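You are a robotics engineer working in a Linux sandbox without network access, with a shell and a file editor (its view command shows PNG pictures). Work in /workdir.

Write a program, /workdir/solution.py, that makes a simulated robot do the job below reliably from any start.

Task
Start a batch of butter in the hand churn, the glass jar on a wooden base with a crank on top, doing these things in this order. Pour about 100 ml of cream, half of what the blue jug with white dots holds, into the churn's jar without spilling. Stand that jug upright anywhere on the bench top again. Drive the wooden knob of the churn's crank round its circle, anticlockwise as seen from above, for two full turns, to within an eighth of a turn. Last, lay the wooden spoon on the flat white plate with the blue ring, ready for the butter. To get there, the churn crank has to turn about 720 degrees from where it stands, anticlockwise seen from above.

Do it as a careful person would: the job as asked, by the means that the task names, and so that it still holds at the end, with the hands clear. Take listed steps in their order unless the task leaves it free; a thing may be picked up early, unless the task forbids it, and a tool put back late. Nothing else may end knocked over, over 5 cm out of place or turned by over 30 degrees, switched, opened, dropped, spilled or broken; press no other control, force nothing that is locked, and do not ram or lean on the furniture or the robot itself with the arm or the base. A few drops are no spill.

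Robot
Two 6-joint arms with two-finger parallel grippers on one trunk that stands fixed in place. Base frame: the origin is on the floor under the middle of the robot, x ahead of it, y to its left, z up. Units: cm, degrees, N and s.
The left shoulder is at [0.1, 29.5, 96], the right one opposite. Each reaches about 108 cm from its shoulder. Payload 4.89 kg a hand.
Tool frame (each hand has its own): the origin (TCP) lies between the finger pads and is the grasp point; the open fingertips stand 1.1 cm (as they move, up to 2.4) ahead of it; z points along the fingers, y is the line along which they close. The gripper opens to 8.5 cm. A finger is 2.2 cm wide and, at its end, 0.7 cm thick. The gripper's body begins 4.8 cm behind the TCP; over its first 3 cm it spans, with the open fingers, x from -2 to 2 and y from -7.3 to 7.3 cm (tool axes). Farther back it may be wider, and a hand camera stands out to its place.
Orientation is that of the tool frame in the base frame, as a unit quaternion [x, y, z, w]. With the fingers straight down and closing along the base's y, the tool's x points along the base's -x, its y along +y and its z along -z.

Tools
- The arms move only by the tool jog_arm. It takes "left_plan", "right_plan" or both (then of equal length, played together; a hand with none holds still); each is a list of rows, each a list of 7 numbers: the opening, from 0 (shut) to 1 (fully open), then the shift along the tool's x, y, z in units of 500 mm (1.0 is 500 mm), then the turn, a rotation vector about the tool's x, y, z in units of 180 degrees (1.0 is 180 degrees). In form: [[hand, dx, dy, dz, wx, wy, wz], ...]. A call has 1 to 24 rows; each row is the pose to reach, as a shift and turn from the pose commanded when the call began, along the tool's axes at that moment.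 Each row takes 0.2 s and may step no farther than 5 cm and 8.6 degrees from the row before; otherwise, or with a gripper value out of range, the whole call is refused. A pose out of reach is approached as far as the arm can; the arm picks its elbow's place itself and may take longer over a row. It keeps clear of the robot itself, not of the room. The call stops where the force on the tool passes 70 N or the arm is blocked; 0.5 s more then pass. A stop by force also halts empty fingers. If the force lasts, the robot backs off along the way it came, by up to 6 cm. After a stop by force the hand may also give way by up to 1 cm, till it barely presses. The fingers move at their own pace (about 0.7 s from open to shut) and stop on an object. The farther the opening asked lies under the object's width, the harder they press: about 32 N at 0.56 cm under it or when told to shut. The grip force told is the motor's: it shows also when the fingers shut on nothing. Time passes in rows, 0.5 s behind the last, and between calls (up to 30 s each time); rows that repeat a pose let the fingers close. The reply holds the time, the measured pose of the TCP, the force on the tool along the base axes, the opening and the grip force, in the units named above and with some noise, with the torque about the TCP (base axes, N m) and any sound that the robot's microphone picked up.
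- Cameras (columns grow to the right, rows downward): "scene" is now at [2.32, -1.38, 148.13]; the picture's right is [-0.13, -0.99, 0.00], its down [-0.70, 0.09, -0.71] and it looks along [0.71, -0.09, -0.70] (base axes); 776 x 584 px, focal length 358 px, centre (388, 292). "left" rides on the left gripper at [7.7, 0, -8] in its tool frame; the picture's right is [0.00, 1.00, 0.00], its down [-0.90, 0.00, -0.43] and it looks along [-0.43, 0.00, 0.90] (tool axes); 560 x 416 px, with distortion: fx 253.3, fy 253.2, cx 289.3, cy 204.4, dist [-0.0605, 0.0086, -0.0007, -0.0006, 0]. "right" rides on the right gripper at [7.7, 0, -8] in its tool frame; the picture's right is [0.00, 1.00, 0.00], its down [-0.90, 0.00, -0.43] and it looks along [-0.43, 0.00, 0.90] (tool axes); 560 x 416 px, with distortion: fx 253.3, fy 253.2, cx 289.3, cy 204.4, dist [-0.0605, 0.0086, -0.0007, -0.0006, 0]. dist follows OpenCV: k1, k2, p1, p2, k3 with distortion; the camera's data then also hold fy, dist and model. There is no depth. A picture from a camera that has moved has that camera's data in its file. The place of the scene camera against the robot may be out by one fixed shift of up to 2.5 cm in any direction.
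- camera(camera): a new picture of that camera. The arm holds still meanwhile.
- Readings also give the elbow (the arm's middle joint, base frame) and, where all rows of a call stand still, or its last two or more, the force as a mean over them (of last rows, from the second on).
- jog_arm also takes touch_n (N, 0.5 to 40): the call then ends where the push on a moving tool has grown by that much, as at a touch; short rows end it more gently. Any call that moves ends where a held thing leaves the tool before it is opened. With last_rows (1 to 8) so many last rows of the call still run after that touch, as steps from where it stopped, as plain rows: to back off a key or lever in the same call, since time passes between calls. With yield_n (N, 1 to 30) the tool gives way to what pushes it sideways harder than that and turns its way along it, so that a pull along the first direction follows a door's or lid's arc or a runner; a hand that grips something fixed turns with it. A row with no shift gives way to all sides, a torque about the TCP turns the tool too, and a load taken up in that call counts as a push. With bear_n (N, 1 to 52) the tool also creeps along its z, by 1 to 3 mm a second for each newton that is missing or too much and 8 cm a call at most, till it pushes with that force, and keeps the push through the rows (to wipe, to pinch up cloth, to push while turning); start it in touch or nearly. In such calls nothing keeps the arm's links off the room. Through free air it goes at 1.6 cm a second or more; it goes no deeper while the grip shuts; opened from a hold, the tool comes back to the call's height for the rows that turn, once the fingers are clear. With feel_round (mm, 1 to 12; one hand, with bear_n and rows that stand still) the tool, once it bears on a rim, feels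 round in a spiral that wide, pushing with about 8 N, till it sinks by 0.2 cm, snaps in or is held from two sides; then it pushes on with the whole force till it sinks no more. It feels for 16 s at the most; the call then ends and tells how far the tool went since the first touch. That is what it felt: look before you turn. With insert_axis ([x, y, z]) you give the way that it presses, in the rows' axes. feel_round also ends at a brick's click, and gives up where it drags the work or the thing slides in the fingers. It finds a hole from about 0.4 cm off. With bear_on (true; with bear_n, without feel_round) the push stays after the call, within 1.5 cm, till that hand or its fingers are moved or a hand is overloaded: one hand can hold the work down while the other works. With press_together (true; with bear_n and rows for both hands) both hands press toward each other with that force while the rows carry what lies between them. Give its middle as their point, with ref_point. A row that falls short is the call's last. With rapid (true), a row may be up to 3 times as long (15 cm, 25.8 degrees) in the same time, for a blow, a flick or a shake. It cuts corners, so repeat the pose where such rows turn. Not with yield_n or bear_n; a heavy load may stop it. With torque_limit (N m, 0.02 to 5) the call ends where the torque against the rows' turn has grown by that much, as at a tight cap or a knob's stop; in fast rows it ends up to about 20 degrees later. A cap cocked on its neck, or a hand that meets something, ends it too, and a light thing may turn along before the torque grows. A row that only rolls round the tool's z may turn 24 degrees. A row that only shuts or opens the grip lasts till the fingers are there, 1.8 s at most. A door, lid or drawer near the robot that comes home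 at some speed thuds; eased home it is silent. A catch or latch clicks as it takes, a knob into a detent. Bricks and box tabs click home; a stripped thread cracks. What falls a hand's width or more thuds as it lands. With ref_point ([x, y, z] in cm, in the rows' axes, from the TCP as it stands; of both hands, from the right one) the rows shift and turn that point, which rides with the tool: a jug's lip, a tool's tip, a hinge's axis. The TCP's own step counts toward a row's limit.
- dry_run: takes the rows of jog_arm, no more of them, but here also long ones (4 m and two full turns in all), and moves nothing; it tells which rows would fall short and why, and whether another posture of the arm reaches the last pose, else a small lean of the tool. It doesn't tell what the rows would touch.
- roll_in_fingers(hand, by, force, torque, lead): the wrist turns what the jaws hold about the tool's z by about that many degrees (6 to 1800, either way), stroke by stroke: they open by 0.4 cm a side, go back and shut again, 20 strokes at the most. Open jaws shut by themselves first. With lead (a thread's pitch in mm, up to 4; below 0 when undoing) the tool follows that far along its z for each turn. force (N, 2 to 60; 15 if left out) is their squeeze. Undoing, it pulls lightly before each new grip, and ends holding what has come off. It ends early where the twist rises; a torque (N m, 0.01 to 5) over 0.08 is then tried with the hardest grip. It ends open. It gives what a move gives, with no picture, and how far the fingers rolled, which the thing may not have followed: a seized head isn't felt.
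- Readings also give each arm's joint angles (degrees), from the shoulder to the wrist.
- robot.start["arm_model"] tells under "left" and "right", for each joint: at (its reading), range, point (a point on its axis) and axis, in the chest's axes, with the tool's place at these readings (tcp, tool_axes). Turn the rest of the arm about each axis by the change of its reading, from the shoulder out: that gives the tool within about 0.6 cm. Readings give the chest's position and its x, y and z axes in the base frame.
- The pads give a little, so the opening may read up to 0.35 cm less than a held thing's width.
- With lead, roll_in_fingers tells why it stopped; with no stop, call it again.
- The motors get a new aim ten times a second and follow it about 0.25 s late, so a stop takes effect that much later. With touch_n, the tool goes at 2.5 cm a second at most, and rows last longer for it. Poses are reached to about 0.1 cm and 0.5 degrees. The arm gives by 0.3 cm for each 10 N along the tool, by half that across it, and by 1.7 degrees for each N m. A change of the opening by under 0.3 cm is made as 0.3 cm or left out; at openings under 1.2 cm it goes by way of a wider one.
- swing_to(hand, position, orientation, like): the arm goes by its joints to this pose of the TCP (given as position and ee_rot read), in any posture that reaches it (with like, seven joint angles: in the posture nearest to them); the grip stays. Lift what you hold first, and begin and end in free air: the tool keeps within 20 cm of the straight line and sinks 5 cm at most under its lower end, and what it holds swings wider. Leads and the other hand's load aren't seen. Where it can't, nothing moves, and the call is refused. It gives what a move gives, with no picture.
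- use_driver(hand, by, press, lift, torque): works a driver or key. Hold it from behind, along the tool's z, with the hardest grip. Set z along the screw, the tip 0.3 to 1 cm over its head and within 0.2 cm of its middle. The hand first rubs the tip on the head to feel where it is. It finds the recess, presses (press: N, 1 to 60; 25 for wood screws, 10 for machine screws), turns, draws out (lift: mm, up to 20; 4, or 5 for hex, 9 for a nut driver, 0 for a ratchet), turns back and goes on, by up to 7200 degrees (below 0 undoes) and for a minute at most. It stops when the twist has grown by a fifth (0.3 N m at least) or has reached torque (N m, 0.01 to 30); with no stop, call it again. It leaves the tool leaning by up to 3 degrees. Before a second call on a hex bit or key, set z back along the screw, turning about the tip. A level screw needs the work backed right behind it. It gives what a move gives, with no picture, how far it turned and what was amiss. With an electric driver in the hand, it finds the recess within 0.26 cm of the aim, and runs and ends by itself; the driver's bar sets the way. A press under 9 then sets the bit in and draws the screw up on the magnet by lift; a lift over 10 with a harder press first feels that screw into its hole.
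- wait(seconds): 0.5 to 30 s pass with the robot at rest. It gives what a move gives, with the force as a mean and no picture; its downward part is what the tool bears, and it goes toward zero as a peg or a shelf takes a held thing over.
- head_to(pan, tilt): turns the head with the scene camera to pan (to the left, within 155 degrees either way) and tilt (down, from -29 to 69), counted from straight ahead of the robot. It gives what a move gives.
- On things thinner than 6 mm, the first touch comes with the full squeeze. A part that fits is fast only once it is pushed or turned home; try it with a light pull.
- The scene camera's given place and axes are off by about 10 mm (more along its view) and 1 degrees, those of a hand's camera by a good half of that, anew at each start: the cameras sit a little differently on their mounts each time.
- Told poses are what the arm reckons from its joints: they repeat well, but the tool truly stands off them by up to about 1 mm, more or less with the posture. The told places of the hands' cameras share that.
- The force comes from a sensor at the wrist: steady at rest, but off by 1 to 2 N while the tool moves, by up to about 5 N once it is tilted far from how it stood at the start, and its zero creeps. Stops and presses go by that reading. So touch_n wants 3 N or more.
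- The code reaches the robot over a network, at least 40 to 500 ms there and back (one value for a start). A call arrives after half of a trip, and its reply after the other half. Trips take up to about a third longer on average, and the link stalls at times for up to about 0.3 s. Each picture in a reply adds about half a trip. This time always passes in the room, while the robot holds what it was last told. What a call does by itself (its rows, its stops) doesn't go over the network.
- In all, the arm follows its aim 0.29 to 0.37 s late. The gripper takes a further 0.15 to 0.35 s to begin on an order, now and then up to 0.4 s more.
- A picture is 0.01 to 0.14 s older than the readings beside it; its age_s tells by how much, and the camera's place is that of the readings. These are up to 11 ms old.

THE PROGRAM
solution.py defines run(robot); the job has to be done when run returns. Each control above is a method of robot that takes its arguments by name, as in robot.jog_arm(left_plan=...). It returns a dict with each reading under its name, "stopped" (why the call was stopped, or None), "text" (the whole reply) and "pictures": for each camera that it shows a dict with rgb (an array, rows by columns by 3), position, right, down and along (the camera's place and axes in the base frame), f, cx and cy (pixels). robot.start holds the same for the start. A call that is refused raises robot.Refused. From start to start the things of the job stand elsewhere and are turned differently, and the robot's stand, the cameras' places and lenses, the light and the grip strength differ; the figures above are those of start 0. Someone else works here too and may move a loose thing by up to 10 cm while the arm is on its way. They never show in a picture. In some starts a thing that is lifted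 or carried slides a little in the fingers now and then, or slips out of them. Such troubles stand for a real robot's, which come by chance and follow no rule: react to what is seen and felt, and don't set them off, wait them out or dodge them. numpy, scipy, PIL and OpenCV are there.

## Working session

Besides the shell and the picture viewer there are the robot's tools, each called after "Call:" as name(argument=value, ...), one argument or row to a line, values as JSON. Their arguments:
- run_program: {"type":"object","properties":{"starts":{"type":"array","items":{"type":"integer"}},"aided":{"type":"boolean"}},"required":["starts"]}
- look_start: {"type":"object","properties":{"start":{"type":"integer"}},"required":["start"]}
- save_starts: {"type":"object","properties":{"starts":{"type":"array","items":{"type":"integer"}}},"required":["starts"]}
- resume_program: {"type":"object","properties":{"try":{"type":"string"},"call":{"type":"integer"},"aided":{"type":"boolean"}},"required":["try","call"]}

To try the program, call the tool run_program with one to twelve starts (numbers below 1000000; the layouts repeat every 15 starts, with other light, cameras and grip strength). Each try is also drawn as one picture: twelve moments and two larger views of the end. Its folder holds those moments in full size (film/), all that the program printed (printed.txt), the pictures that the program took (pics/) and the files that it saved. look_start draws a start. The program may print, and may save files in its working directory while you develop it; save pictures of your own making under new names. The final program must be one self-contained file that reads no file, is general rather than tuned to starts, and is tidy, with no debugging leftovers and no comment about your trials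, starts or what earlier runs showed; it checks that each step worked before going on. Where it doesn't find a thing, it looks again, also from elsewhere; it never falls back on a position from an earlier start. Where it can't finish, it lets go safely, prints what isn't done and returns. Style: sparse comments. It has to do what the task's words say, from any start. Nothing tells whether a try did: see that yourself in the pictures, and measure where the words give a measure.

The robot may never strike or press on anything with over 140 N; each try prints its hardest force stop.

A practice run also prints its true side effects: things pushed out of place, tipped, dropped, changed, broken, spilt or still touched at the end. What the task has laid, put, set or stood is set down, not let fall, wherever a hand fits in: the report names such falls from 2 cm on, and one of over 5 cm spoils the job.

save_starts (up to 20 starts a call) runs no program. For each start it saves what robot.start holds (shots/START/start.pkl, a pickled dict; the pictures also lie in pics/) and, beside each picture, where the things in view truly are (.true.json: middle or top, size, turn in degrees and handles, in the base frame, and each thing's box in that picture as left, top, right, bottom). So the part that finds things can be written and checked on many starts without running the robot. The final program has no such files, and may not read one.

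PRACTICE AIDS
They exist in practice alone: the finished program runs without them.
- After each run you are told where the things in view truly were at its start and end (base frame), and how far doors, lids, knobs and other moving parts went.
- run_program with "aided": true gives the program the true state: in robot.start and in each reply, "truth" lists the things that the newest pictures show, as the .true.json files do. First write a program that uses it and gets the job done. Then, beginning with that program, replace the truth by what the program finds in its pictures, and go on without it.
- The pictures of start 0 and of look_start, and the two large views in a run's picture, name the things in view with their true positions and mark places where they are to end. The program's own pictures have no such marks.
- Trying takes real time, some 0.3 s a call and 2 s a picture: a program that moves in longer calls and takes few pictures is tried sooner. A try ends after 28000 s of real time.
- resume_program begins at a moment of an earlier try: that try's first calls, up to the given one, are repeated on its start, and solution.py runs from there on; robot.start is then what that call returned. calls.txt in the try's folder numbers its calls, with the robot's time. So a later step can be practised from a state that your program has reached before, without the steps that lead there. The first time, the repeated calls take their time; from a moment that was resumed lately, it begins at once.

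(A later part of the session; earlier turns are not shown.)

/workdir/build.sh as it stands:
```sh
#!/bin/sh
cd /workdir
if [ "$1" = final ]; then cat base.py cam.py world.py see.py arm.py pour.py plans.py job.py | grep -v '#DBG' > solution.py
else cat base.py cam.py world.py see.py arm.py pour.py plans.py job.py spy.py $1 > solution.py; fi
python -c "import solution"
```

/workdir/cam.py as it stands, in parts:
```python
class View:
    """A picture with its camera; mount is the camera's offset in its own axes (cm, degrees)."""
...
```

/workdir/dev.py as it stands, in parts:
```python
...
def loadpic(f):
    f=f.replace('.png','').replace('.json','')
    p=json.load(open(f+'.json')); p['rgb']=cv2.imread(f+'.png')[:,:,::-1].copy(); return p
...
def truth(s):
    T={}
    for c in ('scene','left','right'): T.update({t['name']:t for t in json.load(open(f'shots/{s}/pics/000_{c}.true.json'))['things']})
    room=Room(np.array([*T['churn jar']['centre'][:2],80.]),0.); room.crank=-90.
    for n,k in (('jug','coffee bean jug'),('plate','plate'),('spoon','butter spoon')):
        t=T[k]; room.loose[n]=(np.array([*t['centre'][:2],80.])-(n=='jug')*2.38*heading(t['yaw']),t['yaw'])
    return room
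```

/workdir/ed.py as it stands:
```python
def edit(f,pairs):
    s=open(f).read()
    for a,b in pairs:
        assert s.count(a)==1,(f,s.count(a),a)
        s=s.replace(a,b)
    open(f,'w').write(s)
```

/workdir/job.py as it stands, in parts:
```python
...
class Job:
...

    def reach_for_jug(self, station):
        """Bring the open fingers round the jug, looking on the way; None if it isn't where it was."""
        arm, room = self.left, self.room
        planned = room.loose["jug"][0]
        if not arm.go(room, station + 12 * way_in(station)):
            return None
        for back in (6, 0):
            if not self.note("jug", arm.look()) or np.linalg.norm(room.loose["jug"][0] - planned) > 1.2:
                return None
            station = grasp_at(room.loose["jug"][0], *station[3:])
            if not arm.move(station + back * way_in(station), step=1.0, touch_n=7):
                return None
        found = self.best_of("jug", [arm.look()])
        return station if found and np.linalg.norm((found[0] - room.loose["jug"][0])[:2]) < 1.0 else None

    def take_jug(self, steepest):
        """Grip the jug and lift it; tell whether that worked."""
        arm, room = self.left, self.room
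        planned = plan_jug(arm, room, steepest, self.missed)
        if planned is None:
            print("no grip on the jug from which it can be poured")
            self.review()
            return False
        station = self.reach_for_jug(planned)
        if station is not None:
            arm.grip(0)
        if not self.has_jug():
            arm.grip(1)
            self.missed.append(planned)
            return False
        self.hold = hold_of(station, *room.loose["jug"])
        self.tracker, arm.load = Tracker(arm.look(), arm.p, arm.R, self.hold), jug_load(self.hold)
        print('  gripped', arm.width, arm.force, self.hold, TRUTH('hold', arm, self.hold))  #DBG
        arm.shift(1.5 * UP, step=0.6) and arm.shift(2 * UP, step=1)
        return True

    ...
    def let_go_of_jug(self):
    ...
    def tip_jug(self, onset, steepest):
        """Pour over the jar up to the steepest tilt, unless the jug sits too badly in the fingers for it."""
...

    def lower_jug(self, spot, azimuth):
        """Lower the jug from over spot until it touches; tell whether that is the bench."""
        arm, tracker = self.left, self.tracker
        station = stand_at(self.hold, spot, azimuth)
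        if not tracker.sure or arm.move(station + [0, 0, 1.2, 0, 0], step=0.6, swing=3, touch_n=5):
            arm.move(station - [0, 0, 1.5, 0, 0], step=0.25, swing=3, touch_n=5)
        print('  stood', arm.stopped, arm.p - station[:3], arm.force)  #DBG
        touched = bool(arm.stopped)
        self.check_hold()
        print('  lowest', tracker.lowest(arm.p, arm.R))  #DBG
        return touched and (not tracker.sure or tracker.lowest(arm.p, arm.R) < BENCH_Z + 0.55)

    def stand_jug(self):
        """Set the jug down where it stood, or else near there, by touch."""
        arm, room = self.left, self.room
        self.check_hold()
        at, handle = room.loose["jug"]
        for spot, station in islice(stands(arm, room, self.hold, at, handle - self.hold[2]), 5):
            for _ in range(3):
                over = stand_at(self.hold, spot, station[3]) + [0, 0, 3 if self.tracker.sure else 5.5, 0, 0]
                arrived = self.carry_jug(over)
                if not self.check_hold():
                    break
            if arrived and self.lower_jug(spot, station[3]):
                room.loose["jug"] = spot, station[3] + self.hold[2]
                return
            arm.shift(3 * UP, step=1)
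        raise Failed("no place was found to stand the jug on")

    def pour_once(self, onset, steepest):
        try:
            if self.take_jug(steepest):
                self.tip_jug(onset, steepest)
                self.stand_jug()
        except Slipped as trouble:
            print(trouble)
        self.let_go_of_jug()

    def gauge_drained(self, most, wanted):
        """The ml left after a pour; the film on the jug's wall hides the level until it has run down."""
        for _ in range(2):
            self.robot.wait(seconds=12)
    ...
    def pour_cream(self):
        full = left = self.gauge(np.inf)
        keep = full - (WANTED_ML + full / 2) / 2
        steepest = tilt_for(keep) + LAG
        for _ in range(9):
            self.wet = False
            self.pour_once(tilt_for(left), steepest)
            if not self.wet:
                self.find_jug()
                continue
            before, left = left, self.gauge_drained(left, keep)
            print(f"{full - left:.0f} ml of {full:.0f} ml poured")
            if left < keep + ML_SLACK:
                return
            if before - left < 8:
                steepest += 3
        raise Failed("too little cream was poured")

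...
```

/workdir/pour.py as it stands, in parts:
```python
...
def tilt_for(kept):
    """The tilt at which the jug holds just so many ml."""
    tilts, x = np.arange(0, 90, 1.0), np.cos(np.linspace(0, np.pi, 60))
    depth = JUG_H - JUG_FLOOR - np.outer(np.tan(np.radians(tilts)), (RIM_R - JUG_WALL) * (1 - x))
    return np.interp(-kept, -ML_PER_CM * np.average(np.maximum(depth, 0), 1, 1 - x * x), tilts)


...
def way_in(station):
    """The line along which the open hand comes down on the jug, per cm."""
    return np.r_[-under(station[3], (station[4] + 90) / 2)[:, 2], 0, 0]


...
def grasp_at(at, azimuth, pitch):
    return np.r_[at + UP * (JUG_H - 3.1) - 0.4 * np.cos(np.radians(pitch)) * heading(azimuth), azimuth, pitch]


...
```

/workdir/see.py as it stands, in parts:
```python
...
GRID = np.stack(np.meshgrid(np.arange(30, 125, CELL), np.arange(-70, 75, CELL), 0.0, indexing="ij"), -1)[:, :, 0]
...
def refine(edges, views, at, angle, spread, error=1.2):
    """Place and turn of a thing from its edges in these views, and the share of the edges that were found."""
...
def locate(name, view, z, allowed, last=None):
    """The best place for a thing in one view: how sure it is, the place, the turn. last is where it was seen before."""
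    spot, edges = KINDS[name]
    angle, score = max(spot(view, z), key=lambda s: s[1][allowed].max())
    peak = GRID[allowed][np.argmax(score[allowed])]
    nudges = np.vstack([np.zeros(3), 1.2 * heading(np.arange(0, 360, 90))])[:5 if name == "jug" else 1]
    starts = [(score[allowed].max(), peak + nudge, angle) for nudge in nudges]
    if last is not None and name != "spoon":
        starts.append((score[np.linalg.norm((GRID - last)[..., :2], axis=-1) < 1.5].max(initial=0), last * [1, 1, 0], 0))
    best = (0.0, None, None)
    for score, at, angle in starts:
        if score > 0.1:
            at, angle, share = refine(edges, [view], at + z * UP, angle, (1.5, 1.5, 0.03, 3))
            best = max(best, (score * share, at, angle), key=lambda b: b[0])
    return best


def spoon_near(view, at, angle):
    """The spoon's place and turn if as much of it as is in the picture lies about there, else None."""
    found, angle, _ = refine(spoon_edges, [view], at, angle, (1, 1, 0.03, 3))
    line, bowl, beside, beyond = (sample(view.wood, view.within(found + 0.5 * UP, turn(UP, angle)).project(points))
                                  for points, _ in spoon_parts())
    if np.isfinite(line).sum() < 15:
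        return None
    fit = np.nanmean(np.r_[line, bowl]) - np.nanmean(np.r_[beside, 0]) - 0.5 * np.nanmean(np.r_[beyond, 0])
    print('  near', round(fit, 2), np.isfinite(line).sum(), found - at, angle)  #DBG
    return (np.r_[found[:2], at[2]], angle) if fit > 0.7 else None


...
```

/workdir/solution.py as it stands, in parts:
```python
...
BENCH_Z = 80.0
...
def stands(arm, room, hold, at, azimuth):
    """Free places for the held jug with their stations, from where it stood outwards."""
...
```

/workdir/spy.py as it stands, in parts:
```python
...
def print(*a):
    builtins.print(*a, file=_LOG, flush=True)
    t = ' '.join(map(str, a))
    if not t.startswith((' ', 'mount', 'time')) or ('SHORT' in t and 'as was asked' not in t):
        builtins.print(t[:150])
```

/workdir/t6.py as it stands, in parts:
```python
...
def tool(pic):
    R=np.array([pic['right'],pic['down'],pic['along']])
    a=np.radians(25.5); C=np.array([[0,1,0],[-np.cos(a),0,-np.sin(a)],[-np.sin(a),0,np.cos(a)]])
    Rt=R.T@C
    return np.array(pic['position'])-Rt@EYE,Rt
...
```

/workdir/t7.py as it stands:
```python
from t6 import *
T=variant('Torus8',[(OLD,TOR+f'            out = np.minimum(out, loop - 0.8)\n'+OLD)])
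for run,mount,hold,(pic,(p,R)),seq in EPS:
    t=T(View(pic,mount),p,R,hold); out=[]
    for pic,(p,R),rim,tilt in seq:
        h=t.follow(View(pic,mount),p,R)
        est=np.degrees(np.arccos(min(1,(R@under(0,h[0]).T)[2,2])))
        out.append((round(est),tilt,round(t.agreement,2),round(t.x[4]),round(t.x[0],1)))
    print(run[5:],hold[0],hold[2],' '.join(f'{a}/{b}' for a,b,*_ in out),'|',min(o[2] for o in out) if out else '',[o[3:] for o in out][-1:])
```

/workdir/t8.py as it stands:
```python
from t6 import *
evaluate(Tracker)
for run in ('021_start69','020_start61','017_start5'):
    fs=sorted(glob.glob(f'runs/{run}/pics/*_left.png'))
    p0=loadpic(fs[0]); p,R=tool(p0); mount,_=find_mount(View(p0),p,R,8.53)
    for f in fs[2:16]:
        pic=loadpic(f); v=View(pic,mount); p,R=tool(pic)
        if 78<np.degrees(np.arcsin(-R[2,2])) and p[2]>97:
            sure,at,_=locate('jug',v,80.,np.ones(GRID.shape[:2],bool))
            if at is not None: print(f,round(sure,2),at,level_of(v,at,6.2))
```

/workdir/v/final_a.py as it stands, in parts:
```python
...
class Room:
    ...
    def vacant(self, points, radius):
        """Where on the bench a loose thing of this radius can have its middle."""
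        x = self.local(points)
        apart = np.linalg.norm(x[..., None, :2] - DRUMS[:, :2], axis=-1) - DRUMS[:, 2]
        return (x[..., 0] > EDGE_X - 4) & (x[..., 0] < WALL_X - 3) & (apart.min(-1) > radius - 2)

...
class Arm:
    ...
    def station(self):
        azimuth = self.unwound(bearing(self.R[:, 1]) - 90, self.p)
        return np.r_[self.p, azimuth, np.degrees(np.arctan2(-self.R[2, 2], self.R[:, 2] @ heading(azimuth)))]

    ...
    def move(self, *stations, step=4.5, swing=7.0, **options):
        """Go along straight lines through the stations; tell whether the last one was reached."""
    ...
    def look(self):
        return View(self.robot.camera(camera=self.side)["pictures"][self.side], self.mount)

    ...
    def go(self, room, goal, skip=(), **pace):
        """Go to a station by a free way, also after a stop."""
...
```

```bash
cd /workdir && python - <<'EOF'
from ed import edit
edit('see.py',[('''        starts.append((score[np.linalg.norm((GRID - last)[..., :2], axis=-1) < 1.5].max(initial=0), last * [1, 1, 0], 0))
''','''        there = score[np.linalg.norm((GRID - last)[..., :2], axis=-1) < 1.5].max(initial=0)
        starts.append((there + 0.1 * (there > 0.15), last * [1, 1, 0], 0))
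'''),
('''def spoon_near(''','''def jug_near(view, at):
    """The jug's place if it stands about there, else None."""
    found, _, share = refine(jug_edges, [view], at, 0, (1.5, 1.5, 0.03, 3))
    print('  near', round(share, 2), found - at)  #DBG
    return np.r_[found[:2], at[2]] if share > 0.32 and np.linalg.norm(found - at) < 1.2 else None


def spoon_near(''')])
s=open('job.py').read()
i=s.index('    def reach_for_jug('); j=s.index('    def take_jug(')
s=s[:i]+'''    def reach_for_jug(self, station):
        """Bring the open fingers round the jug, looking on the way; None if it isn't where it was."""
        arm, room = self.left, self.room
        at, handle = room.loose["jug"]
        if not arm.go(room, station + 12 * way_in(station)):
            return None
        for back in (6, 0):
            at = jug_near(arm.look(), at)
            if at is None:
                return None
            room.loose["jug"], station = (at, handle), grasp_at(at, *station[3:])
            if not arm.move(station + back * way_in(station), step=1.0, touch_n=7):
                return None
        return None if jug_near(arm.look(), at) is None else station

'''+s[j:]
open('job.py','w').write(s)
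edit('job.py',[('''    def pour_once(self, onset, steepest):
        try:
            if self.take_jug(steepest):
                self.tip_jug(onset, steepest)
                self.stand_jug()
        except Slipped as trouble:
            print(trouble)
        self.let_go_of_jug()
''','''    def pour_once(self, onset, steepest):
        """Take, tip and stand the jug; tell whether cream may have left it."""
        self.wet = False
        try:
            if self.take_jug(steepest):
                self.tip_jug(onset, steepest)
                self.stand_jug()
        except Slipped as trouble:
            print(trouble)
        self.let_go_of_jug()
        return self.wet
'''),
('''            self.wet = False
            self.pour_once(tilt_for(left), steepest)
            if not self.wet:
''','''            if not self.pour_once(tilt_for(left), steepest):
''')])
EOF
sed -n '/def pour_once/,/# The crank/p' job.py
```

```text
    def pour_once(self, onset, steepest):
        """Take, tip and stand the jug; tell whether cream may have left it."""
        self.wet = False
        try:
            if self.take_jug(steepest):
                self.tip_jug(onset, steepest)
                self.stand_jug()
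        except Slipped as trouble:
            print(trouble)
        self.let_go_of_jug()
        return self.wet

    def gauge_drained(self, most, wanted):
        """The ml left after a pour; the film on the jug's wall hides the level until it has run down."""
        for _ in range(2):
            self.robot.wait(seconds=12)
            left = self.gauge(most)
            if left < wanted + ML_SLACK:
                break
        return left

    def pour_cream(self):
        full = left = self.gauge(np.inf)
        keep = full - (WANTED_ML + full / 2) / 2
        steepest = tilt_for(keep) + LAG
        for _ in range(9):
            if not self.pour_once(tilt_for(left), steepest):
                self.find_jug()
                continue
            before, left = left, self.gauge_drained(left, keep)
            print(f"{full - left:.0f} ml of {full:.0f} ml poured")
            if left < keep + ML_SLACK:
                return
            if before - left < 8:
                steepest += 3
        raise Failed("too little cream was poured")

    # The crank
```

```bash
cd /workdir && python - <<'EOF'
from ed import edit
edit('job.py',[('''    def lower_jug(self, spot, azimuth):''','''    def lower_jug(self, spot, azimuth, slack):'''),
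('< BENCH_Z + 0.55)','< BENCH_Z + slack)'),
('''        for spot, station in islice(stands(arm, room, self.hold, at, handle - self.hold[2]), 5):
''','''        places = stands(arm, room, self.hold, at, handle - self.hold[2])
        for slack, (spot, station) in zip((0.55, 0.8, 1.1, 1.4, 1.7), places):
'''),
('self.lower_jug(spot, station[3]):','self.lower_jug(spot, station[3], slack):')])
EOF
./build.sh final && cp solution.py v/final_b.py
```

```text
(no output)
```

Call:
run_program(
  starts=[74,75,76,77,78,79,80,81,82,83,84,85],
)

```text
start 74: the program ran to its end; ended at 198 s after 72 calls; force stops 0; side effects: none; picture: runs/022_start74/film.png
truly, at the start (base frame, cm): coffee bean jug middle [69.1, 28.4, 84.5], turned -157.0 degrees; churn jar middle [88.0, 5.0, 89.3], turned -90.0 degrees; dairy bench top [79.0, -37.0, 80.0], turned -90.0 degrees; churn crank middle [88.0, 1.9, 98.8], turned to 0.0 degrees (shut 0.0, open 360.0); butter spoon middle [65.0, 9.8, 80.4], turned -7.0 degrees; plate middle [75.4, -24.4, 81.2], turned -84.0 degrees
truly, at the end (base frame, cm): coffee bean jug middle [69.1, 28.4, 84.5], turned -157.0 degrees; churn jar middle [88.0, 5.0, 89.3], turned -90.0 degrees; dairy bench top [79.0, -37.0, 80.0], turned -90.0 degrees; churn crank middle [87.9, 1.9, 98.8], turned to 718.0 degrees (shut 0.0, open 360.0); butter spoon middle [75.0, -23.5, 82.8], turned 68.0 degrees; plate middle [75.4, -24.4, 81.2], turned -85.0 degrees; separator cock middle [75.3, 54.6, 112.2], turned to 0.0 degrees (shut 0.0, open 90.0)
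truly, parts that move: churn crank turns from 0 (shut) to 360 (open) degrees: 0 at the start, 0 to 718 on the way, 718 at the end; separator crank turns from 0 (shut) to 360 (open) degrees: 0 at the start, 0 to 0 on the way, 0 at the end; separator cock turns from 0 (shut) to 90 (open) degrees: 0 at the start, 0 to 0 on the way, 0 at the end; first dairy drawer slides from 0 (shut) to 374 (open) mm: -0 at the start, -0 to -0 on the way, -0 at the end; second dairy drawer slides from 0 (shut) to 374 (open) mm: -0 at the start, -0 to -0 on the way, -0 at the end; cheese press lever turns from 0 (shut) to 108 (open) degrees: -0 at the start, -0 to -0 on the way, -0 at the end
101 ml of 196 ml poured
crank turned by 718 degrees
spoon 35.2 cm from the middle of the plate
spoon 0.9 cm from the middle of the plate

start 75: the program ran to its end; ended at 180 s after 71 calls; force stops 0; side effects: none; picture: runs/022_start75/film.png
truly, at the start (base frame, cm): coffee bean jug middle [78.8, 29.0, 84.5], turned 155.0 degrees; churn jar middle [93.0, 10.0, 89.3], turned -90.0 degrees; dairy bench top [84.0, -32.0, 80.0], turned -90.0 degrees; churn crank middle [93.0, 6.9, 98.8], turned to 0.0 degrees (shut 0.0, open 360.0); butter spoon middle [63.1, 8.0, 80.4], turned 169.0 degrees; plate middle [75.3, -22.1, 81.2], turned -110.0 degrees
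truly, at the end (base frame, cm): coffee bean jug middle [78.9, 29.0, 84.5], turned 155.0 degrees; churn jar middle [93.0, 10.0, 89.3], turned -90.0 degrees; dairy bench top [84.0, -32.0, 80.0], turned -90.0 degrees; churn crank middle [92.9, 6.9, 98.8], turned to 718.1 degrees (shut 0.0, open 360.0); butter spoon middle [75.3, -22.0, 82.8], turned -161.0 degrees; plate middle [75.3, -22.1, 81.2], turned -109.0 degrees
truly, parts that move: churn crank turns from 0 (shut) to 360 (open) degrees: 0 at the start, 0 to 718.1 on the way, 718.1 at the end; separator crank turns from 0 (shut) to 360 (open) degrees: 0 at the start, 0 to 0 on the way, 0 at the end; separator cock turns from 0 (shut) to 90 (open) degrees: 0 at the start, 0 to 0 on the way, 0 at the end; first dairy drawer slides from 0 (shut) to 374 (open) mm: -0 at the start, -0 to -0 on the way, -0 at the end; second dairy drawer slides from 0 (shut) to 374 (open) mm: -0 at the start, -0 to -0 on the way, -0 at the end; cheese press lever turns from 0 (shut) to 108 (open) degrees: -0 at the start, -0 to -0 on the way, -0 at the end; third dairy drawer slides from 0 (shut) to 374 (open) mm: 0 at the start, 0 to 0 on the way, 0 at the end; incubator knob turns from 0 (shut) to 200 (open) degrees: 0 at the start, 0 to 0 on the way, 0 at the end
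96 ml of 204 ml poured
crank turned by 718 degrees
spoon 32.2 cm from the middle of the plate
spoon 0.4 cm from the middle of the plate

start 76: the program ran to its end; ended at 201 s after 80 calls; force stops 0; side effects: none; picture: runs/022_start76/film.png
truly, at the start (base frame, cm): coffee bean jug middle [68.3, 32.5, 84.5], turned 71.0 degrees; churn jar middle [83.0, 10.0, 89.3], turned -90.0 degrees; dairy bench top [74.0, -32.0, 80.0], turned -90.0 degrees; churn crank middle [83.0, 6.9, 98.8], turned to 0.0 degrees (shut 0.0, open 360.0); butter spoon middle [58.2, 9.5, 80.4], turned 136.0 degrees; plate middle [71.6, -16.5, 81.2], turned -174.0 degrees
truly, at the end (base frame, cm): coffee bean jug middle [68.3, 32.4, 84.5], turned 71.0 degrees; churn jar middle [83.0, 10.0, 89.3], turned -90.0 degrees; dairy bench top [74.0, -32.0, 80.0], turned -90.0 degrees; churn crank middle [83.0, 6.9, 98.8], turned to 719.5 degrees (shut 0.0, open 360.0); butter spoon middle [71.2, -16.3, 82.8], turned -166.0 degrees; plate middle [71.6, -16.5, 81.2], turned -174.0 degrees; separator cock middle [70.3, 59.6, 112.2], turned to 0.0 degrees (shut 0.0, open 90.0)
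truly, parts that move: churn crank turns from 0 (shut) to 360 (open) degrees: 0 at the start, 0 to 719.5 on the way, 719.5 at the end; incubator knob turns from 0 (shut) to 200 (open) degrees: 0 at the start, 0 to 0 on the way, 0 at the end; separator crank turns from 0 (shut) to 360 (open) degrees: 0 at the start, 0 to 0 on the way, 0 at the end; separator cock turns from 0 (shut) to 90 (open) degrees: 0 at the start, 0 to 0 on the way, 0 at the end; first dairy drawer slides from 0 (shut) to 374 (open) mm: -0 at the start, -0 to -0 on the way, -0 at the end; second dairy drawer slides from 0 (shut) to 374 (open) mm: -0 at the start, -0 to -0 on the way, -0 at the end; cheese press lever turns from 0 (shut) to 108 (open) degrees: -0 at the start, -0 to -0 on the way, -0 at the end
101 ml of 201 ml poured
crank turned by 719 degrees
spoon 28.9 cm from the middle of the plate
spoon 28.6 cm from the middle of the plate
spoon 0.1 cm from the middle of the plate

start 77: the program ran to its end; ended at 212 s after 83 calls; force stops 0; side effects: none; picture: runs/022_start77/film.png
truly, at the start (base frame, cm): coffee bean jug middle [57.9, 25.7, 84.5], turned 86.0 degrees; churn jar middle [93.0, 10.0, 89.3], turned -90.0 degrees; dairy bench top [84.0, -32.0, 80.0], turned -90.0 degrees; churn crank middle [93.0, 6.9, 98.8], turned to 0.0 degrees (shut 0.0, open 360.0); butter spoon middle [61.9, 8.3, 80.4], turned 39.0 degrees; plate middle [79.0, -24.8, 81.2], turned 154.0 degrees
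truly, at the end (base frame, cm): coffee bean jug middle [57.5, 25.6, 84.5], turned 91.0 degrees; churn jar middle [93.0, 10.0, 89.3], turned -90.0 degrees; dairy bench top [84.0, -32.0, 80.0], turned -90.0 degrees; churn crank middle [93.0, 6.9, 98.8], turned to 719.5 degrees (shut 0.0, open 360.0); butter spoon middle [78.8, -24.5, 82.8], turned 43.0 degrees; plate middle [79.0, -24.8, 81.2], turned 155.0 degrees
truly, parts that move: churn crank turns from 0 (shut) to 360 (open) degrees: 0 at the start, 0 to 719.5 on the way, 719.5 at the end; separator crank turns from 0 (shut) to 360 (open) degrees: 0 at the start, 0 to 0 on the way, 0 at the end; separator cock turns from 0 (shut) to 90 (open) degrees: 0 at the start, 0 to 0 on the way, 0 at the end; second dairy drawer slides from 0 (shut) to 374 (open) mm: -0 at the start, -0 to -0 on the way, -0 at the end; first dairy drawer slides from 0 (shut) to 374 (open) mm: -0 at the start, -0 to -0 on the way, -0 at the end; cheese press lever turns from 0 (shut) to 108 (open) degrees: -0 at the start, -0 to -0 on the way, -0 at the end; third dairy drawer slides from 0 (shut) to 374 (open) mm: 0 at the start, 0 to 0 on the way, 0 at the end; incubator knob turns from 0 (shut) to 200 (open) degrees: 0 at the start, 0 to 0 on the way, 0 at the end
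100 ml of 201 ml poured
crank turned by 719 degrees
spoon 37.0 cm from the middle of the plate
spoon 29.5 cm from the middle of the plate
spoon 0.3 cm from the middle of the plate

start 78: the program ran to its end; ended at 216 s after 72 calls; force stops 0; side effects: none; picture: runs/022_start78/film.png
truly, at the start (base frame, cm): coffee bean jug middle [81.3, 33.0, 84.5], turned -141.0 degrees; churn jar middle [88.0, 15.0, 89.3], turned -90.0 degrees; dairy bench top [79.0, -27.0, 80.0], turned -90.0 degrees; churn crank middle [88.0, 11.9, 98.8], turned to 0.0 degrees (shut 0.0, open 360.0); butter spoon middle [60.5, 13.4, 80.4], turned 171.0 degrees; plate middle [65.0, -24.8, 81.2], turned -122.0 degrees
truly, at the end (base frame, cm): coffee bean jug middle [81.3, 33.1, 84.5], turned -140.0 degrees; churn jar middle [88.0, 15.0, 89.3], turned -90.0 degrees; dairy bench top [79.0, -27.0, 80.0], turned -90.0 degrees; churn crank middle [88.0, 11.9, 98.8], turned to 719.6 degrees (shut 0.0, open 360.0); butter spoon middle [64.4, -23.6, 82.8], turned 155.0 degrees; plate middle [65.0, -24.8, 81.2], turned -122.0 degrees; incubator knob middle [76.7, -57.0, 107.5], turned to 0.0 degrees (shut 0.0, open 200.0)
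truly, parts that move: churn crank turns from 0 (shut) to 360 (open) degrees: 0 at the start, 0 to 719.6 on the way, 719.6 at the end; incubator knob turns from 0 (shut) to 200 (open) degrees: 0 at the start, 0 to 0 on the way, 0 at the end; separator crank turns from 0 (shut) to 360 (open) degrees: 0 at the start, 0 to 0 on the way, 0 at the end; separator cock turns from 0 (shut) to 90 (open) degrees: 0 at the start, 0 to 0 on the way, 0 at the end; first dairy drawer slides from 0 (shut) to 374 (open) mm: -0 at the start, -0 to -0 on the way, -0 at the end; second dairy drawer slides from 0 (shut) to 374 (open) mm: -0 at the start, -0 to -0 on the way, -0 at the end; cheese press lever turns from 0 (shut) to 108 (open) degrees: -0 at the start, -0 to -0 on the way, -0 at the end; third dairy drawer slides from 0 (shut) to 374 (open) mm: 0 at the start, 0 to 0 on the way, 0 at the end
104 ml of 193 ml poured
crank turned by 719 degrees
spoon 37.6 cm from the middle of the plate
spoon 0.9 cm from the middle of the plate

start 79: the program ran to its end; ended at 246 s after 85 calls; force stops 0; side effects: none; picture: runs/022_start79/film.png
truly, at the start (base frame, cm): coffee bean jug middle [53.6, 42.5, 84.5], turned 85.0 degrees; churn jar middle [88.0, 15.0, 89.3], turned -90.0 degrees; dairy bench top [79.0, -27.0, 80.0], turned -90.0 degrees; churn crank middle [88.0, 11.9, 98.8], turned to 0.0 degrees (shut 0.0, open 360.0); butter spoon middle [69.7, 36.5, 80.4], turned -123.0 degrees; plate middle [80.8, -7.6, 81.2], turned 64.0 degrees
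truly, at the end (base frame, cm): coffee bean jug middle [53.6, 42.5, 84.5], turned 88.0 degrees; churn jar middle [88.0, 15.0, 89.3], turned -90.0 degrees; dairy bench top [79.0, -27.0, 80.0], turned -90.0 degrees; churn crank middle [87.9, 11.9, 98.8], turned to 718.4 degrees (shut 0.0, open 360.0); butter spoon middle [80.1, -6.4, 82.8], turned -164.0 degrees; plate middle [80.8, -7.6, 81.2], turned 64.0 degrees; separator cock middle [75.3, 64.6, 112.2], turned to 0.0 degrees (shut 0.0, open 90.0); incubator knob middle [76.7, -57.0, 107.5], turned to 0.0 degrees (shut 0.0, open 200.0)
truly, parts that move: churn crank turns from 0 (shut) to 360 (open) degrees: 0 at the start, 0 to 718.4 on the way, 718.4 at the end; incubator knob turns from 0 (shut) to 200 (open) degrees: 0 at the start, 0 to 0 on the way, 0 at the end; separator crank turns from 0 (shut) to 360 (open) degrees: 0 at the start, 0 to 0 on the way, 0 at the end; separator cock turns from 0 (shut) to 90 (open) degrees: 0 at the start, 0 to 0 on the way, 0 at the end; first dairy drawer slides from 0 (shut) to 374 (open) mm: -0 at the start, -0 to -0 on the way, -0 at the end; second dairy drawer slides from 0 (shut) to 374 (open) mm: -0 at the start, -0 to -0 on the way, -0 at the end; cheese press lever turns from 0 (shut) to 108 (open) degrees: -0 at the start, -0 to -0 on the way, -0 at the end
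99 ml of 199 ml poured
crank turned by 718 degrees
spoon 44.8 cm from the middle of the plate
spoon 51.4 cm from the middle of the plate
spoon 1.2 cm from the middle of the plate

start 80: the program ran to its end; ended at 204 s after 73 calls; force stops 0; side effects: none; picture: runs/022_start80/film.png
truly, at the start (base frame, cm): coffee bean jug middle [86.2, 24.9, 84.5], turned 36.0 degrees; churn jar middle [93.0, 5.0, 89.3], turned -90.0 degrees; dairy bench top [84.0, -37.0, 80.0], turned -90.0 degrees; churn crank middle [93.0, 1.9, 98.8], turned to 0.0 degrees (shut 0.0, open 360.0); butter spoon middle [59.3, 33.8, 80.4], turned 106.0 degrees; plate middle [69.2, -33.9, 81.2], turned -119.0 degrees; separator cock middle [80.3, 54.6, 112.2], turned to 0.0 degrees (shut 0.0, open 90.0)
truly, at the end (base frame, cm): coffee bean jug middle [86.6, 24.5, 84.5], turned 28.0 degrees; churn jar middle [93.0, 5.0, 89.3], turned -90.0 degrees; dairy bench top [84.0, -37.0, 80.0], turned -90.0 degrees; churn crank middle [92.8, 1.9, 98.8], turned to 715.6 degrees (shut 0.0, open 360.0); butter spoon middle [68.6, -33.7, 82.8], turned 106.0 degrees; plate middle [69.2, -33.9, 81.2], turned -119.0 degrees
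truly, parts that move: churn crank turns from 0 (shut) to 360 (open) degrees: 0 at the start, 0 to 715.6 on the way, 715.6 at the end; separator cock turns from 0 (shut) to 90 (open) degrees: 0 at the start, 0 to 0 on the way, 0 at the end; separator crank turns from 0 (shut) to 360 (open) degrees: 0 at the start, 0 to 0 on the way, 0 at the end; first dairy drawer slides from 0 (shut) to 374 (open) mm: -0 at the start, -0 to -0 on the way, -0 at the end; second dairy drawer slides from 0 (shut) to 374 (open) mm: -0 at the start, -0 to -0 on the way, -0 at the end; cheese press lever turns from 0 (shut) to 108 (open) degrees: -0 at the start, -0 to -0 on the way, -0 at the end; third dairy drawer slides from 0 (shut) to 374 (open) mm: 0 at the start, 0 to 0 on the way, 0 at the end; incubator knob turns from 0 (shut) to 200 (open) degrees: 0 at the start, 0 to 0 on the way, 0 at the end
99 ml of 201 ml poured
crank turned by 716 degrees
spoon 68.4 cm from the middle of the plate
spoon 0.4 cm from the middle of the plate

start 81: the program ran to its end; ended at 186 s after 70 calls; force stops 0; side effects: none; picture: runs/022_start81/film.png
truly, at the start (base frame, cm): coffee bean jug middle [57.3, 32.0, 84.5], turned 28.0 degrees; churn jar middle [83.0, 15.0, 89.3], turned -90.0 degrees; dairy bench top [74.0, -27.0, 80.0], turned -90.0 degrees; churn crank middle [83.0, 11.9, 98.8], turned to 0.0 degrees (shut 0.0, open 360.0); butter spoon middle [55.5, 13.6, 80.4], turned 18.0 degrees; plate middle [73.6, -8.6, 81.2], turned 179.0 degrees
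truly, at the end (base frame, cm): coffee bean jug middle [57.3, 32.1, 84.5], turned 28.0 degrees; churn jar middle [83.0, 15.0, 89.3], turned -90.0 degrees; dairy bench top [74.0, -27.0, 80.0], turned -90.0 degrees; churn crank middle [82.9, 11.9, 98.8], turned to 718.3 degrees (shut 0.0, open 360.0); butter spoon middle [73.7, -8.4, 82.8], turned 18.0 degrees; plate middle [73.6, -8.6, 81.2], turned 179.0 degrees; incubator knob middle [71.7, -57.0, 107.5], turned to 0.0 degrees (shut 0.0, open 200.0); separator cock middle [70.3, 64.6, 112.2], turned to 0.0 degrees (shut 0.0, open 90.0)
truly, parts that move: churn crank turns from 0 (shut) to 360 (open) degrees: 0 at the start, 0 to 718.3 on the way, 718.3 at the end; incubator knob turns from 0 (shut) to 200 (open) degrees: 0 at the start, 0 to 0 on the way, 0 at the end; separator crank turns from 0 (shut) to 360 (open) degrees: 0 at the start, 0 to 0 on the way, 0 at the end; separator cock turns from 0 (shut) to 90 (open) degrees: 0 at the start, 0 to 0 on the way, 0 at the end; first dairy drawer slides from 0 (shut) to 374 (open) mm: -0 at the start, -0 to -0 on the way, -0 at the end; second dairy drawer slides from 0 (shut) to 374 (open) mm: -0 at the start, -0 to -0 on the way, -0 at the end; cheese press lever turns from 0 (shut) to 108 (open) degrees: -0 at the start, -0 to -0 on the way, -0 at the end
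95 ml of 201 ml poured
crank turned by 718 degrees
spoon 28.6 cm from the middle of the plate
spoon 0.3 cm from the middle of the plate

start 82: the program ran to its end; ended at 192 s after 73 calls; force stops 0; side effects: none; picture: runs/022_start82/film.png
truly, at the start (base frame, cm): coffee bean jug middle [75.6, 33.6, 84.5], turned -67.0 degrees; churn jar middle [93.0, 10.0, 89.3], turned -90.0 degrees; dairy bench top [84.0, -32.0, 80.0], turned -90.0 degrees; churn crank middle [93.0, 6.9, 98.8], turned to 0.0 degrees (shut 0.0, open 360.0); butter spoon middle [63.7, 8.4, 80.4], turned -2.0 degrees; plate middle [88.7, -12.0, 81.2], turned 79.0 degrees
truly, at the end (base frame, cm): coffee bean jug middle [75.8, 33.7, 84.5], turned -64.0 degrees; churn jar middle [93.0, 10.0, 89.3], turned -90.0 degrees; dairy bench top [84.0, -32.0, 80.0], turned -90.0 degrees; churn crank middle [93.0, 6.9, 98.8], turned to 720.2 degrees (shut 0.0, open 360.0); butter spoon middle [88.8, -12.3, 82.8], turned -1.0 degrees; plate middle [88.7, -12.0, 81.2], turned 79.0 degrees
truly, parts that move: churn crank turns from 0 (shut) to 360 (open) degrees: 0 at the start, 0 to 720.2 on the way, 720.2 at the end; separator crank turns from 0 (shut) to 360 (open) degrees: 0 at the start, 0 to 0 on the way, 0 at the end; separator cock turns from 0 (shut) to 90 (open) degrees: 0 at the start, 0 to 0 on the way, 0 at the end; first dairy drawer slides from 0 (shut) to 374 (open) mm: -0 at the start, -0 to -0 on the way, -0 at the end; second dairy drawer slides from 0 (shut) to 374 (open) mm: -0 at the start, -0 to -0 on the way, -0 at the end; cheese press lever turns from 0 (shut) to 108 (open) degrees: -0 at the start, -0 to -0 on the way, -0 at the end
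96 ml of 203 ml poured
crank turned by 720 degrees
spoon 32.4 cm from the middle of the plate
spoon 0.4 cm from the middle of the plate

start 83: the program ran to its end; ended at 230 s after 80 calls; force stops 0; side effects: none; picture: runs/022_start83/film.png
truly, at the start (base frame, cm): coffee bean jug middle [70.4, 39.2, 84.5], turned 144.0 degrees; churn jar middle [88.0, 10.0, 89.3], turned -90.0 degrees; dairy bench top [79.0, -32.0, 80.0], turned -90.0 degrees; churn crank middle [88.0, 6.9, 98.8], turned to 0.0 degrees (shut 0.0, open 360.0); butter spoon middle [62.3, 24.8, 80.4], turned 10.0 degrees; plate middle [61.0, -6.8, 81.2], turned 25.0 degrees
truly, at the end (base frame, cm): coffee bean jug middle [70.3, 39.1, 84.5], turned 147.0 degrees; churn jar middle [88.0, 10.0, 89.3], turned -90.0 degrees; dairy bench top [79.0, -32.0, 80.0], turned -90.0 degrees; churn crank middle [87.8, 6.9, 98.8], turned to 715.9 degrees (shut 0.0, open 360.0); butter spoon middle [61.0, -6.4, 82.8], turned 10.0 degrees; plate middle [61.0, -6.8, 81.2], turned 25.0 degrees; separator cock middle [75.3, 59.6, 112.2], turned to 0.0 degrees (shut 0.0, open 90.0)
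truly, parts that move: churn crank turns from 0 (shut) to 360 (open) degrees: 0 at the start, 0 to 715.9 on the way, 715.9 at the end; separator crank turns from 0 (shut) to 360 (open) degrees: 0 at the start, 0 to 0 on the way, 0 at the end; separator cock turns from 0 (shut) to 90 (open) degrees: 0 at the start, 0 to 0 on the way, 0 at the end; first dairy drawer slides from 0 (shut) to 374 (open) mm: -0 at the start, -0 to -0 on the way, -0 at the end; second dairy drawer slides from 0 (shut) to 374 (open) mm: -0 at the start, -0 to -0 on the way, -0 at the end; cheese press lever turns from 0 (shut) to 108 (open) degrees: -0 at the start, -0 to -0 on the way, -0 at the end
99 ml of 201 ml poured
crank turned by 716 degrees
spoon 31.3 cm from the middle of the plate
spoon 33.6 cm from the middle of the plate
spoon 0.3 cm from the middle of the plate

start 84: the program ran to its end; ended at 235 s after 85 calls; force stops 0; side effects: none; picture: runs/022_start84/film.png
truly, at the start (base frame, cm): coffee bean jug middle [82.4, 32.9, 84.5], turned -144.0 degrees; churn jar middle [93.0, 10.0, 89.3], turned -90.0 degrees; dairy bench top [84.0, -32.0, 80.0], turned -90.0 degrees; churn crank middle [93.0, 6.9, 98.8], turned to 0.0 degrees (shut 0.0, open 360.0); butter spoon middle [59.9, 19.6, 80.4], turned -84.0 degrees; plate middle [81.9, -29.3, 81.2], turned 103.0 degrees
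truly, at the end (base frame, cm): coffee bean jug middle [82.4, 32.9, 84.5], turned -144.0 degrees; churn jar middle [93.0, 10.0, 89.3], turned -90.0 degrees; dairy bench top [84.0, -32.0, 80.0], turned -90.0 degrees; churn crank middle [92.9, 6.9, 98.8], turned to 717.9 degrees (shut 0.0, open 360.0); butter spoon middle [82.2, -30.4, 82.8], turned -103.0 degrees; plate middle [81.9, -29.3, 81.2], turned 103.0 degrees
truly, parts that move: churn crank turns from 0 (shut) to 360 (open) degrees: 0 at the start, 0 to 717.9 on the way, 717.9 at the end; separator crank turns from 0 (shut) to 360 (open) degrees: 0 at the start, 0 to 0 on the way, 0 at the end; separator cock turns from 0 (shut) to 90 (open) degrees: 0 at the start, 0 to 0 on the way, 0 at the end; first dairy drawer slides from 0 (shut) to 374 (open) mm: -0 at the start, -0 to -0 on the way, -0 at the end; second dairy drawer slides from 0 (shut) to 374 (open) mm: -0 at the start, -0 to -0 on the way, -0 at the end; cheese press lever turns from 0 (shut) to 108 (open) degrees: -0 at the start, -0 to -0 on the way, -0 at the end; third dairy drawer slides from 0 (shut) to 374 (open) mm: 0 at the start, 0 to 0 on the way, 0 at the end; incubator knob turns from 0 (shut) to 200 (open) degrees: 0 at the start, 0 to 0 on the way, 0 at the end
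97 ml of 200 ml poured
crank turned by 718 degrees
spoon 54.5 cm from the middle of the plate
spoon 49.5 cm from the middle of the plate
spoon 1.2 cm from the middle of the plate

start 85: the program ran to its end; ended at 184 s after 74 calls; force stops 0; side effects: none; picture: runs/022_start85/film.png
truly, at the start (base frame, cm): coffee bean jug middle [50.7, 38.2, 84.5], turned -130.0 degrees; churn jar middle [83.0, 5.0, 89.3], turned -90.0 degrees; dairy bench top [74.0, -37.0, 80.0], turned -90.0 degrees; churn crank middle [83.0, 1.9, 98.8], turned to 0.0 degrees (shut 0.0, open 360.0); butter spoon middle [57.2, 1.8, 80.4], turned -9.0 degrees; plate middle [62.3, -23.9, 81.2], turned -118.0 degrees
truly, at the end (base frame, cm): coffee bean jug middle [50.7, 38.0, 84.5], turned -129.0 degrees; churn jar middle [83.0, 5.0, 89.3], turned -90.0 degrees; dairy bench top [74.0, -37.0, 80.0], turned -90.0 degrees; churn crank middle [83.0, 1.9, 98.8], turned to 719.5 degrees (shut 0.0, open 360.0); butter spoon middle [62.2, -24.1, 82.8], turned -9.0 degrees; plate middle [62.3, -23.9, 81.2], turned -118.0 degrees; separator cock middle [70.3, 54.6, 112.2], turned to 0.0 degrees (shut 0.0, open 90.0); incubator knob middle [71.7, -67.0, 107.5], turned to 0.0 degrees (shut 0.0, open 200.0)
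truly, parts that move: churn crank turns from 0 (shut) to 360 (open) degrees: 0 at the start, 0 to 719.5 on the way, 719.5 at the end; incubator knob turns from 0 (shut) to 200 (open) degrees: 0 at the start, 0 to 0 on the way, 0 at the end; separator crank turns from 0 (shut) to 360 (open) degrees: 0 at the start, 0 to 0 on the way, 0 at the end; separator cock turns from 0 (shut) to 90 (open) degrees: 0 at the start, 0 to 0 on the way, 0 at the end; first dairy drawer slides from 0 (shut) to 374 (open) mm: -0 at the start, -0 to -0 on the way, -0 at the end; cheese press lever turns from 0 (shut) to 108 (open) degrees: -0 at the start, -0 to -0 on the way, -0 at the end; second dairy drawer slides from 0 (shut) to 374 (open) mm: -0 at the start, -0 to -0 on the way, -0 at the end
92 ml of 204 ml poured
crank turned by 720 degrees
spoon 26.1 cm from the middle of the plate
spoon 0.4 cm from the middle of the plate
```

View /workdir/runs/022_start79/film.png

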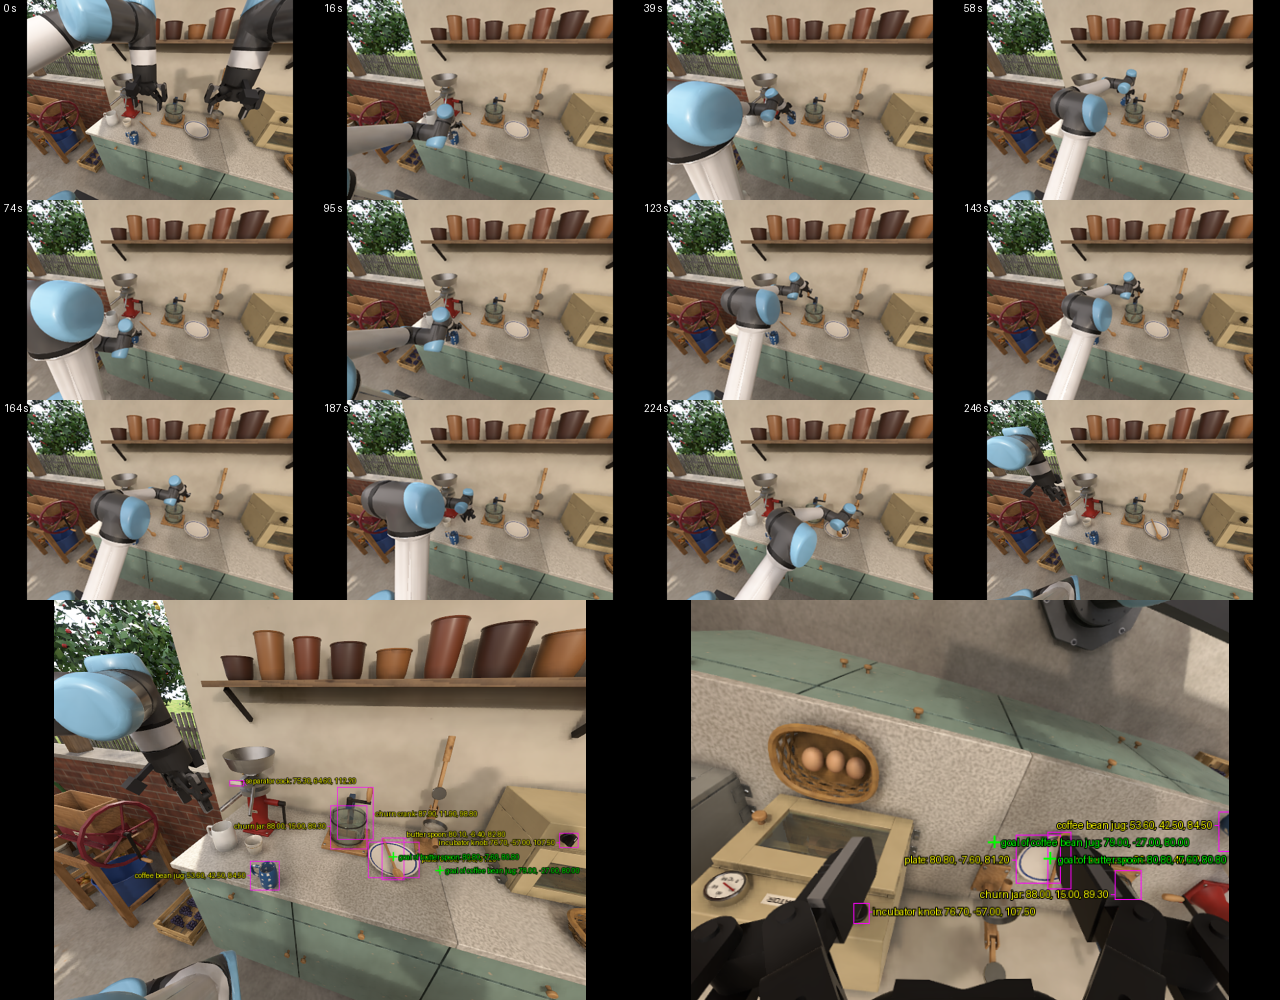

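```bash
cd /workdir && cat > t10.py <<'EOF'
import sys
from t6 import tool
from dev import *
for run in sys.argv[1:]:
    fs=sorted(glob.glob(f'runs/{run}/pics/*_left.png')+glob.glob(f'runs/{run}/pics/*_right.png'))
    s=int(run.split('start')[1])%15; room=truth(s); ok=room.vacant(GRID,0.6); print(run,room.loose['spoon'])
    for f in fs[-9:]:
        pic=loadpic(f); p,R=tool(pic); sure,at,ang=locate('spoon',View(pic),80.,ok)
        print('  ',f.split('/')[-1],'tcp',p.round(0),'spoon',*((round(sure,2),at[:2].round(1),round(ang)) if sure>0.4 else ('-',)))
EOF
python t10.py 022_start76 022_start77 022_start79 022_start83 022_start84
```

```text
022_start76 (array([58.2,  9.5, 80. ]), 136.0)
   068_left.png tcp [ 52.  14. 105.] spoon 0.97 [58.3  9.4] 136
   070_left.png tcp [57. 10. 94.] spoon 0.86 [58.3  9.4] 136
   072_left.png tcp [57. 10. 86.] spoon -
   077_left.png tcp [ 52.  14. 105.] spoon 0.89 [63.3 11.2] 134
   079_left.png tcp [ 56.  15. 105.] spoon 0.88 [63.4 11.2] 134
   081_left.png tcp [63. 12. 94.] spoon 0.82 [63.4 11.2] 134
   084_left.png tcp [63. 12. 86.] spoon 0.7 [63.4 11.3] 134
   092_left.png tcp [ 70. -17.  87.] spoon -
   099_left.png tcp [ 66. -11. 105.] spoon 0.76 [ 71.4 -17.4] 194
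022_start77 (array([61.9,  8.3, 80. ]), 39.0)
   072_left.png tcp [ 55.  12. 105.] spoon 0.83 [61.8  8.1] 39
   076_right.png tcp [60.  7. 94.] spoon 0.8 [62.6  7.9] 40
   078_right.png tcp [60.  7. 86.] spoon 0.45 [69.6  2.5] 43
   083_right.png tcp [ 56.   3. 105.] spoon 0.91 [70.   2.9] 43
   085_right.png tcp [ 63.  -1. 105.] spoon 0.89 [69.8  2.8] 43
   087_right.png tcp [67.  2. 94.] spoon 0.8 [69.8  3. ] 43
   089_right.png tcp [67.  2. 86.] spoon 0.8 [69.9  3.3] 43
   098_right.png tcp [ 77. -26.  87.] spoon -
   105_right.png tcp [ 71. -27. 105.] spoon 0.79 [ 81.4 -24.2] 43
022_start79 (array([69.7, 36.5, 80. ]), -123.0)
   074_left.png tcp [ 62.  38. 105.] spoon 0.83 [70.  37.4] 239
   076_left.png tcp [69. 36. 94.] spoon 0.84 [69.7 37.3] 238
   078_left.png tcp [69. 36. 86.] spoon 0.65 [61.5 40.8] 265
   083_left.png tcp [ 62.  37. 105.] spoon 0.83 [60.3 41.2] 272
   085_left.png tcp [ 52.  41. 105.] spoon 0.47 [60.2 41.5] 272
   088_left.png tcp [60. 36. 94.] spoon 0.88 [59.6 41.1] 272
   090_left.png tcp [60. 36. 86.] spoon 0.81 [59.6 41.2] 272
   100_left.png tcp [76. -8. 87.] spoon -
   107_left.png tcp [ 74.  -2. 105.] spoon 0.77 [81.  -6.8] 198
022_start83 (array([62.3, 24.8, 80. ]), 10.0)
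   070_left.png tcp [ 55.  27. 105.] spoon 0.89 [63.5 24.5] 11
   072_left.png tcp [63. 25. 94.] spoon 0.93 [63.3 24.9] 11
   075_left.png tcp [63. 25. 86.] spoon 0.81 [72.  25.8] 11
   079_left.png tcp [ 55.  27. 105.] spoon 0.84 [72.4 25.5] 11
   082_left.png tcp [ 63.  28. 105.] spoon 0.87 [72.2 25.4] 11
   084_left.png tcp [71. 26. 94.] spoon 0.71 [72.5 25.8] 11
   086_left.png tcp [71. 26. 86.] spoon 0.69 [73.  25.9] 11
   095_left.png tcp [62. -6. 87.] spoon -
   102_left.png tcp [ 55.  -1. 105.] spoon 0.76 [64.3 -7.9] 11
022_start84 (array([59.9, 19.6, 80. ]), -84.0)
   069_left.png tcp [ 53.  23. 105.] spoon 0.9 [61.1 19.4] 276
   073_right.png tcp [60. 18. 94.] spoon 0.81 [59.6 19.4] 276
   075_right.png tcp [60. 18. 86.] spoon 0.78 [59.6 19.4] 276
   085_right.png tcp [ 55.  13. 105.] spoon 0.87 [64.1 15.8] 272
   087_right.png tcp [ 59.  10. 105.] spoon 0.89 [64.2 15.9] 272
   089_right.png tcp [65. 14. 94.] spoon 0.85 [64.3 15.6] 272
   092_right.png tcp [65. 15. 86.] spoon 0.79 [64.3 15.6] 272
   100_right.png tcp [ 82. -32.  87.] spoon -
   107_right.png tcp [ 74. -31. 105.] spoon 0.76 [ 83.1 -30.9] 257
```

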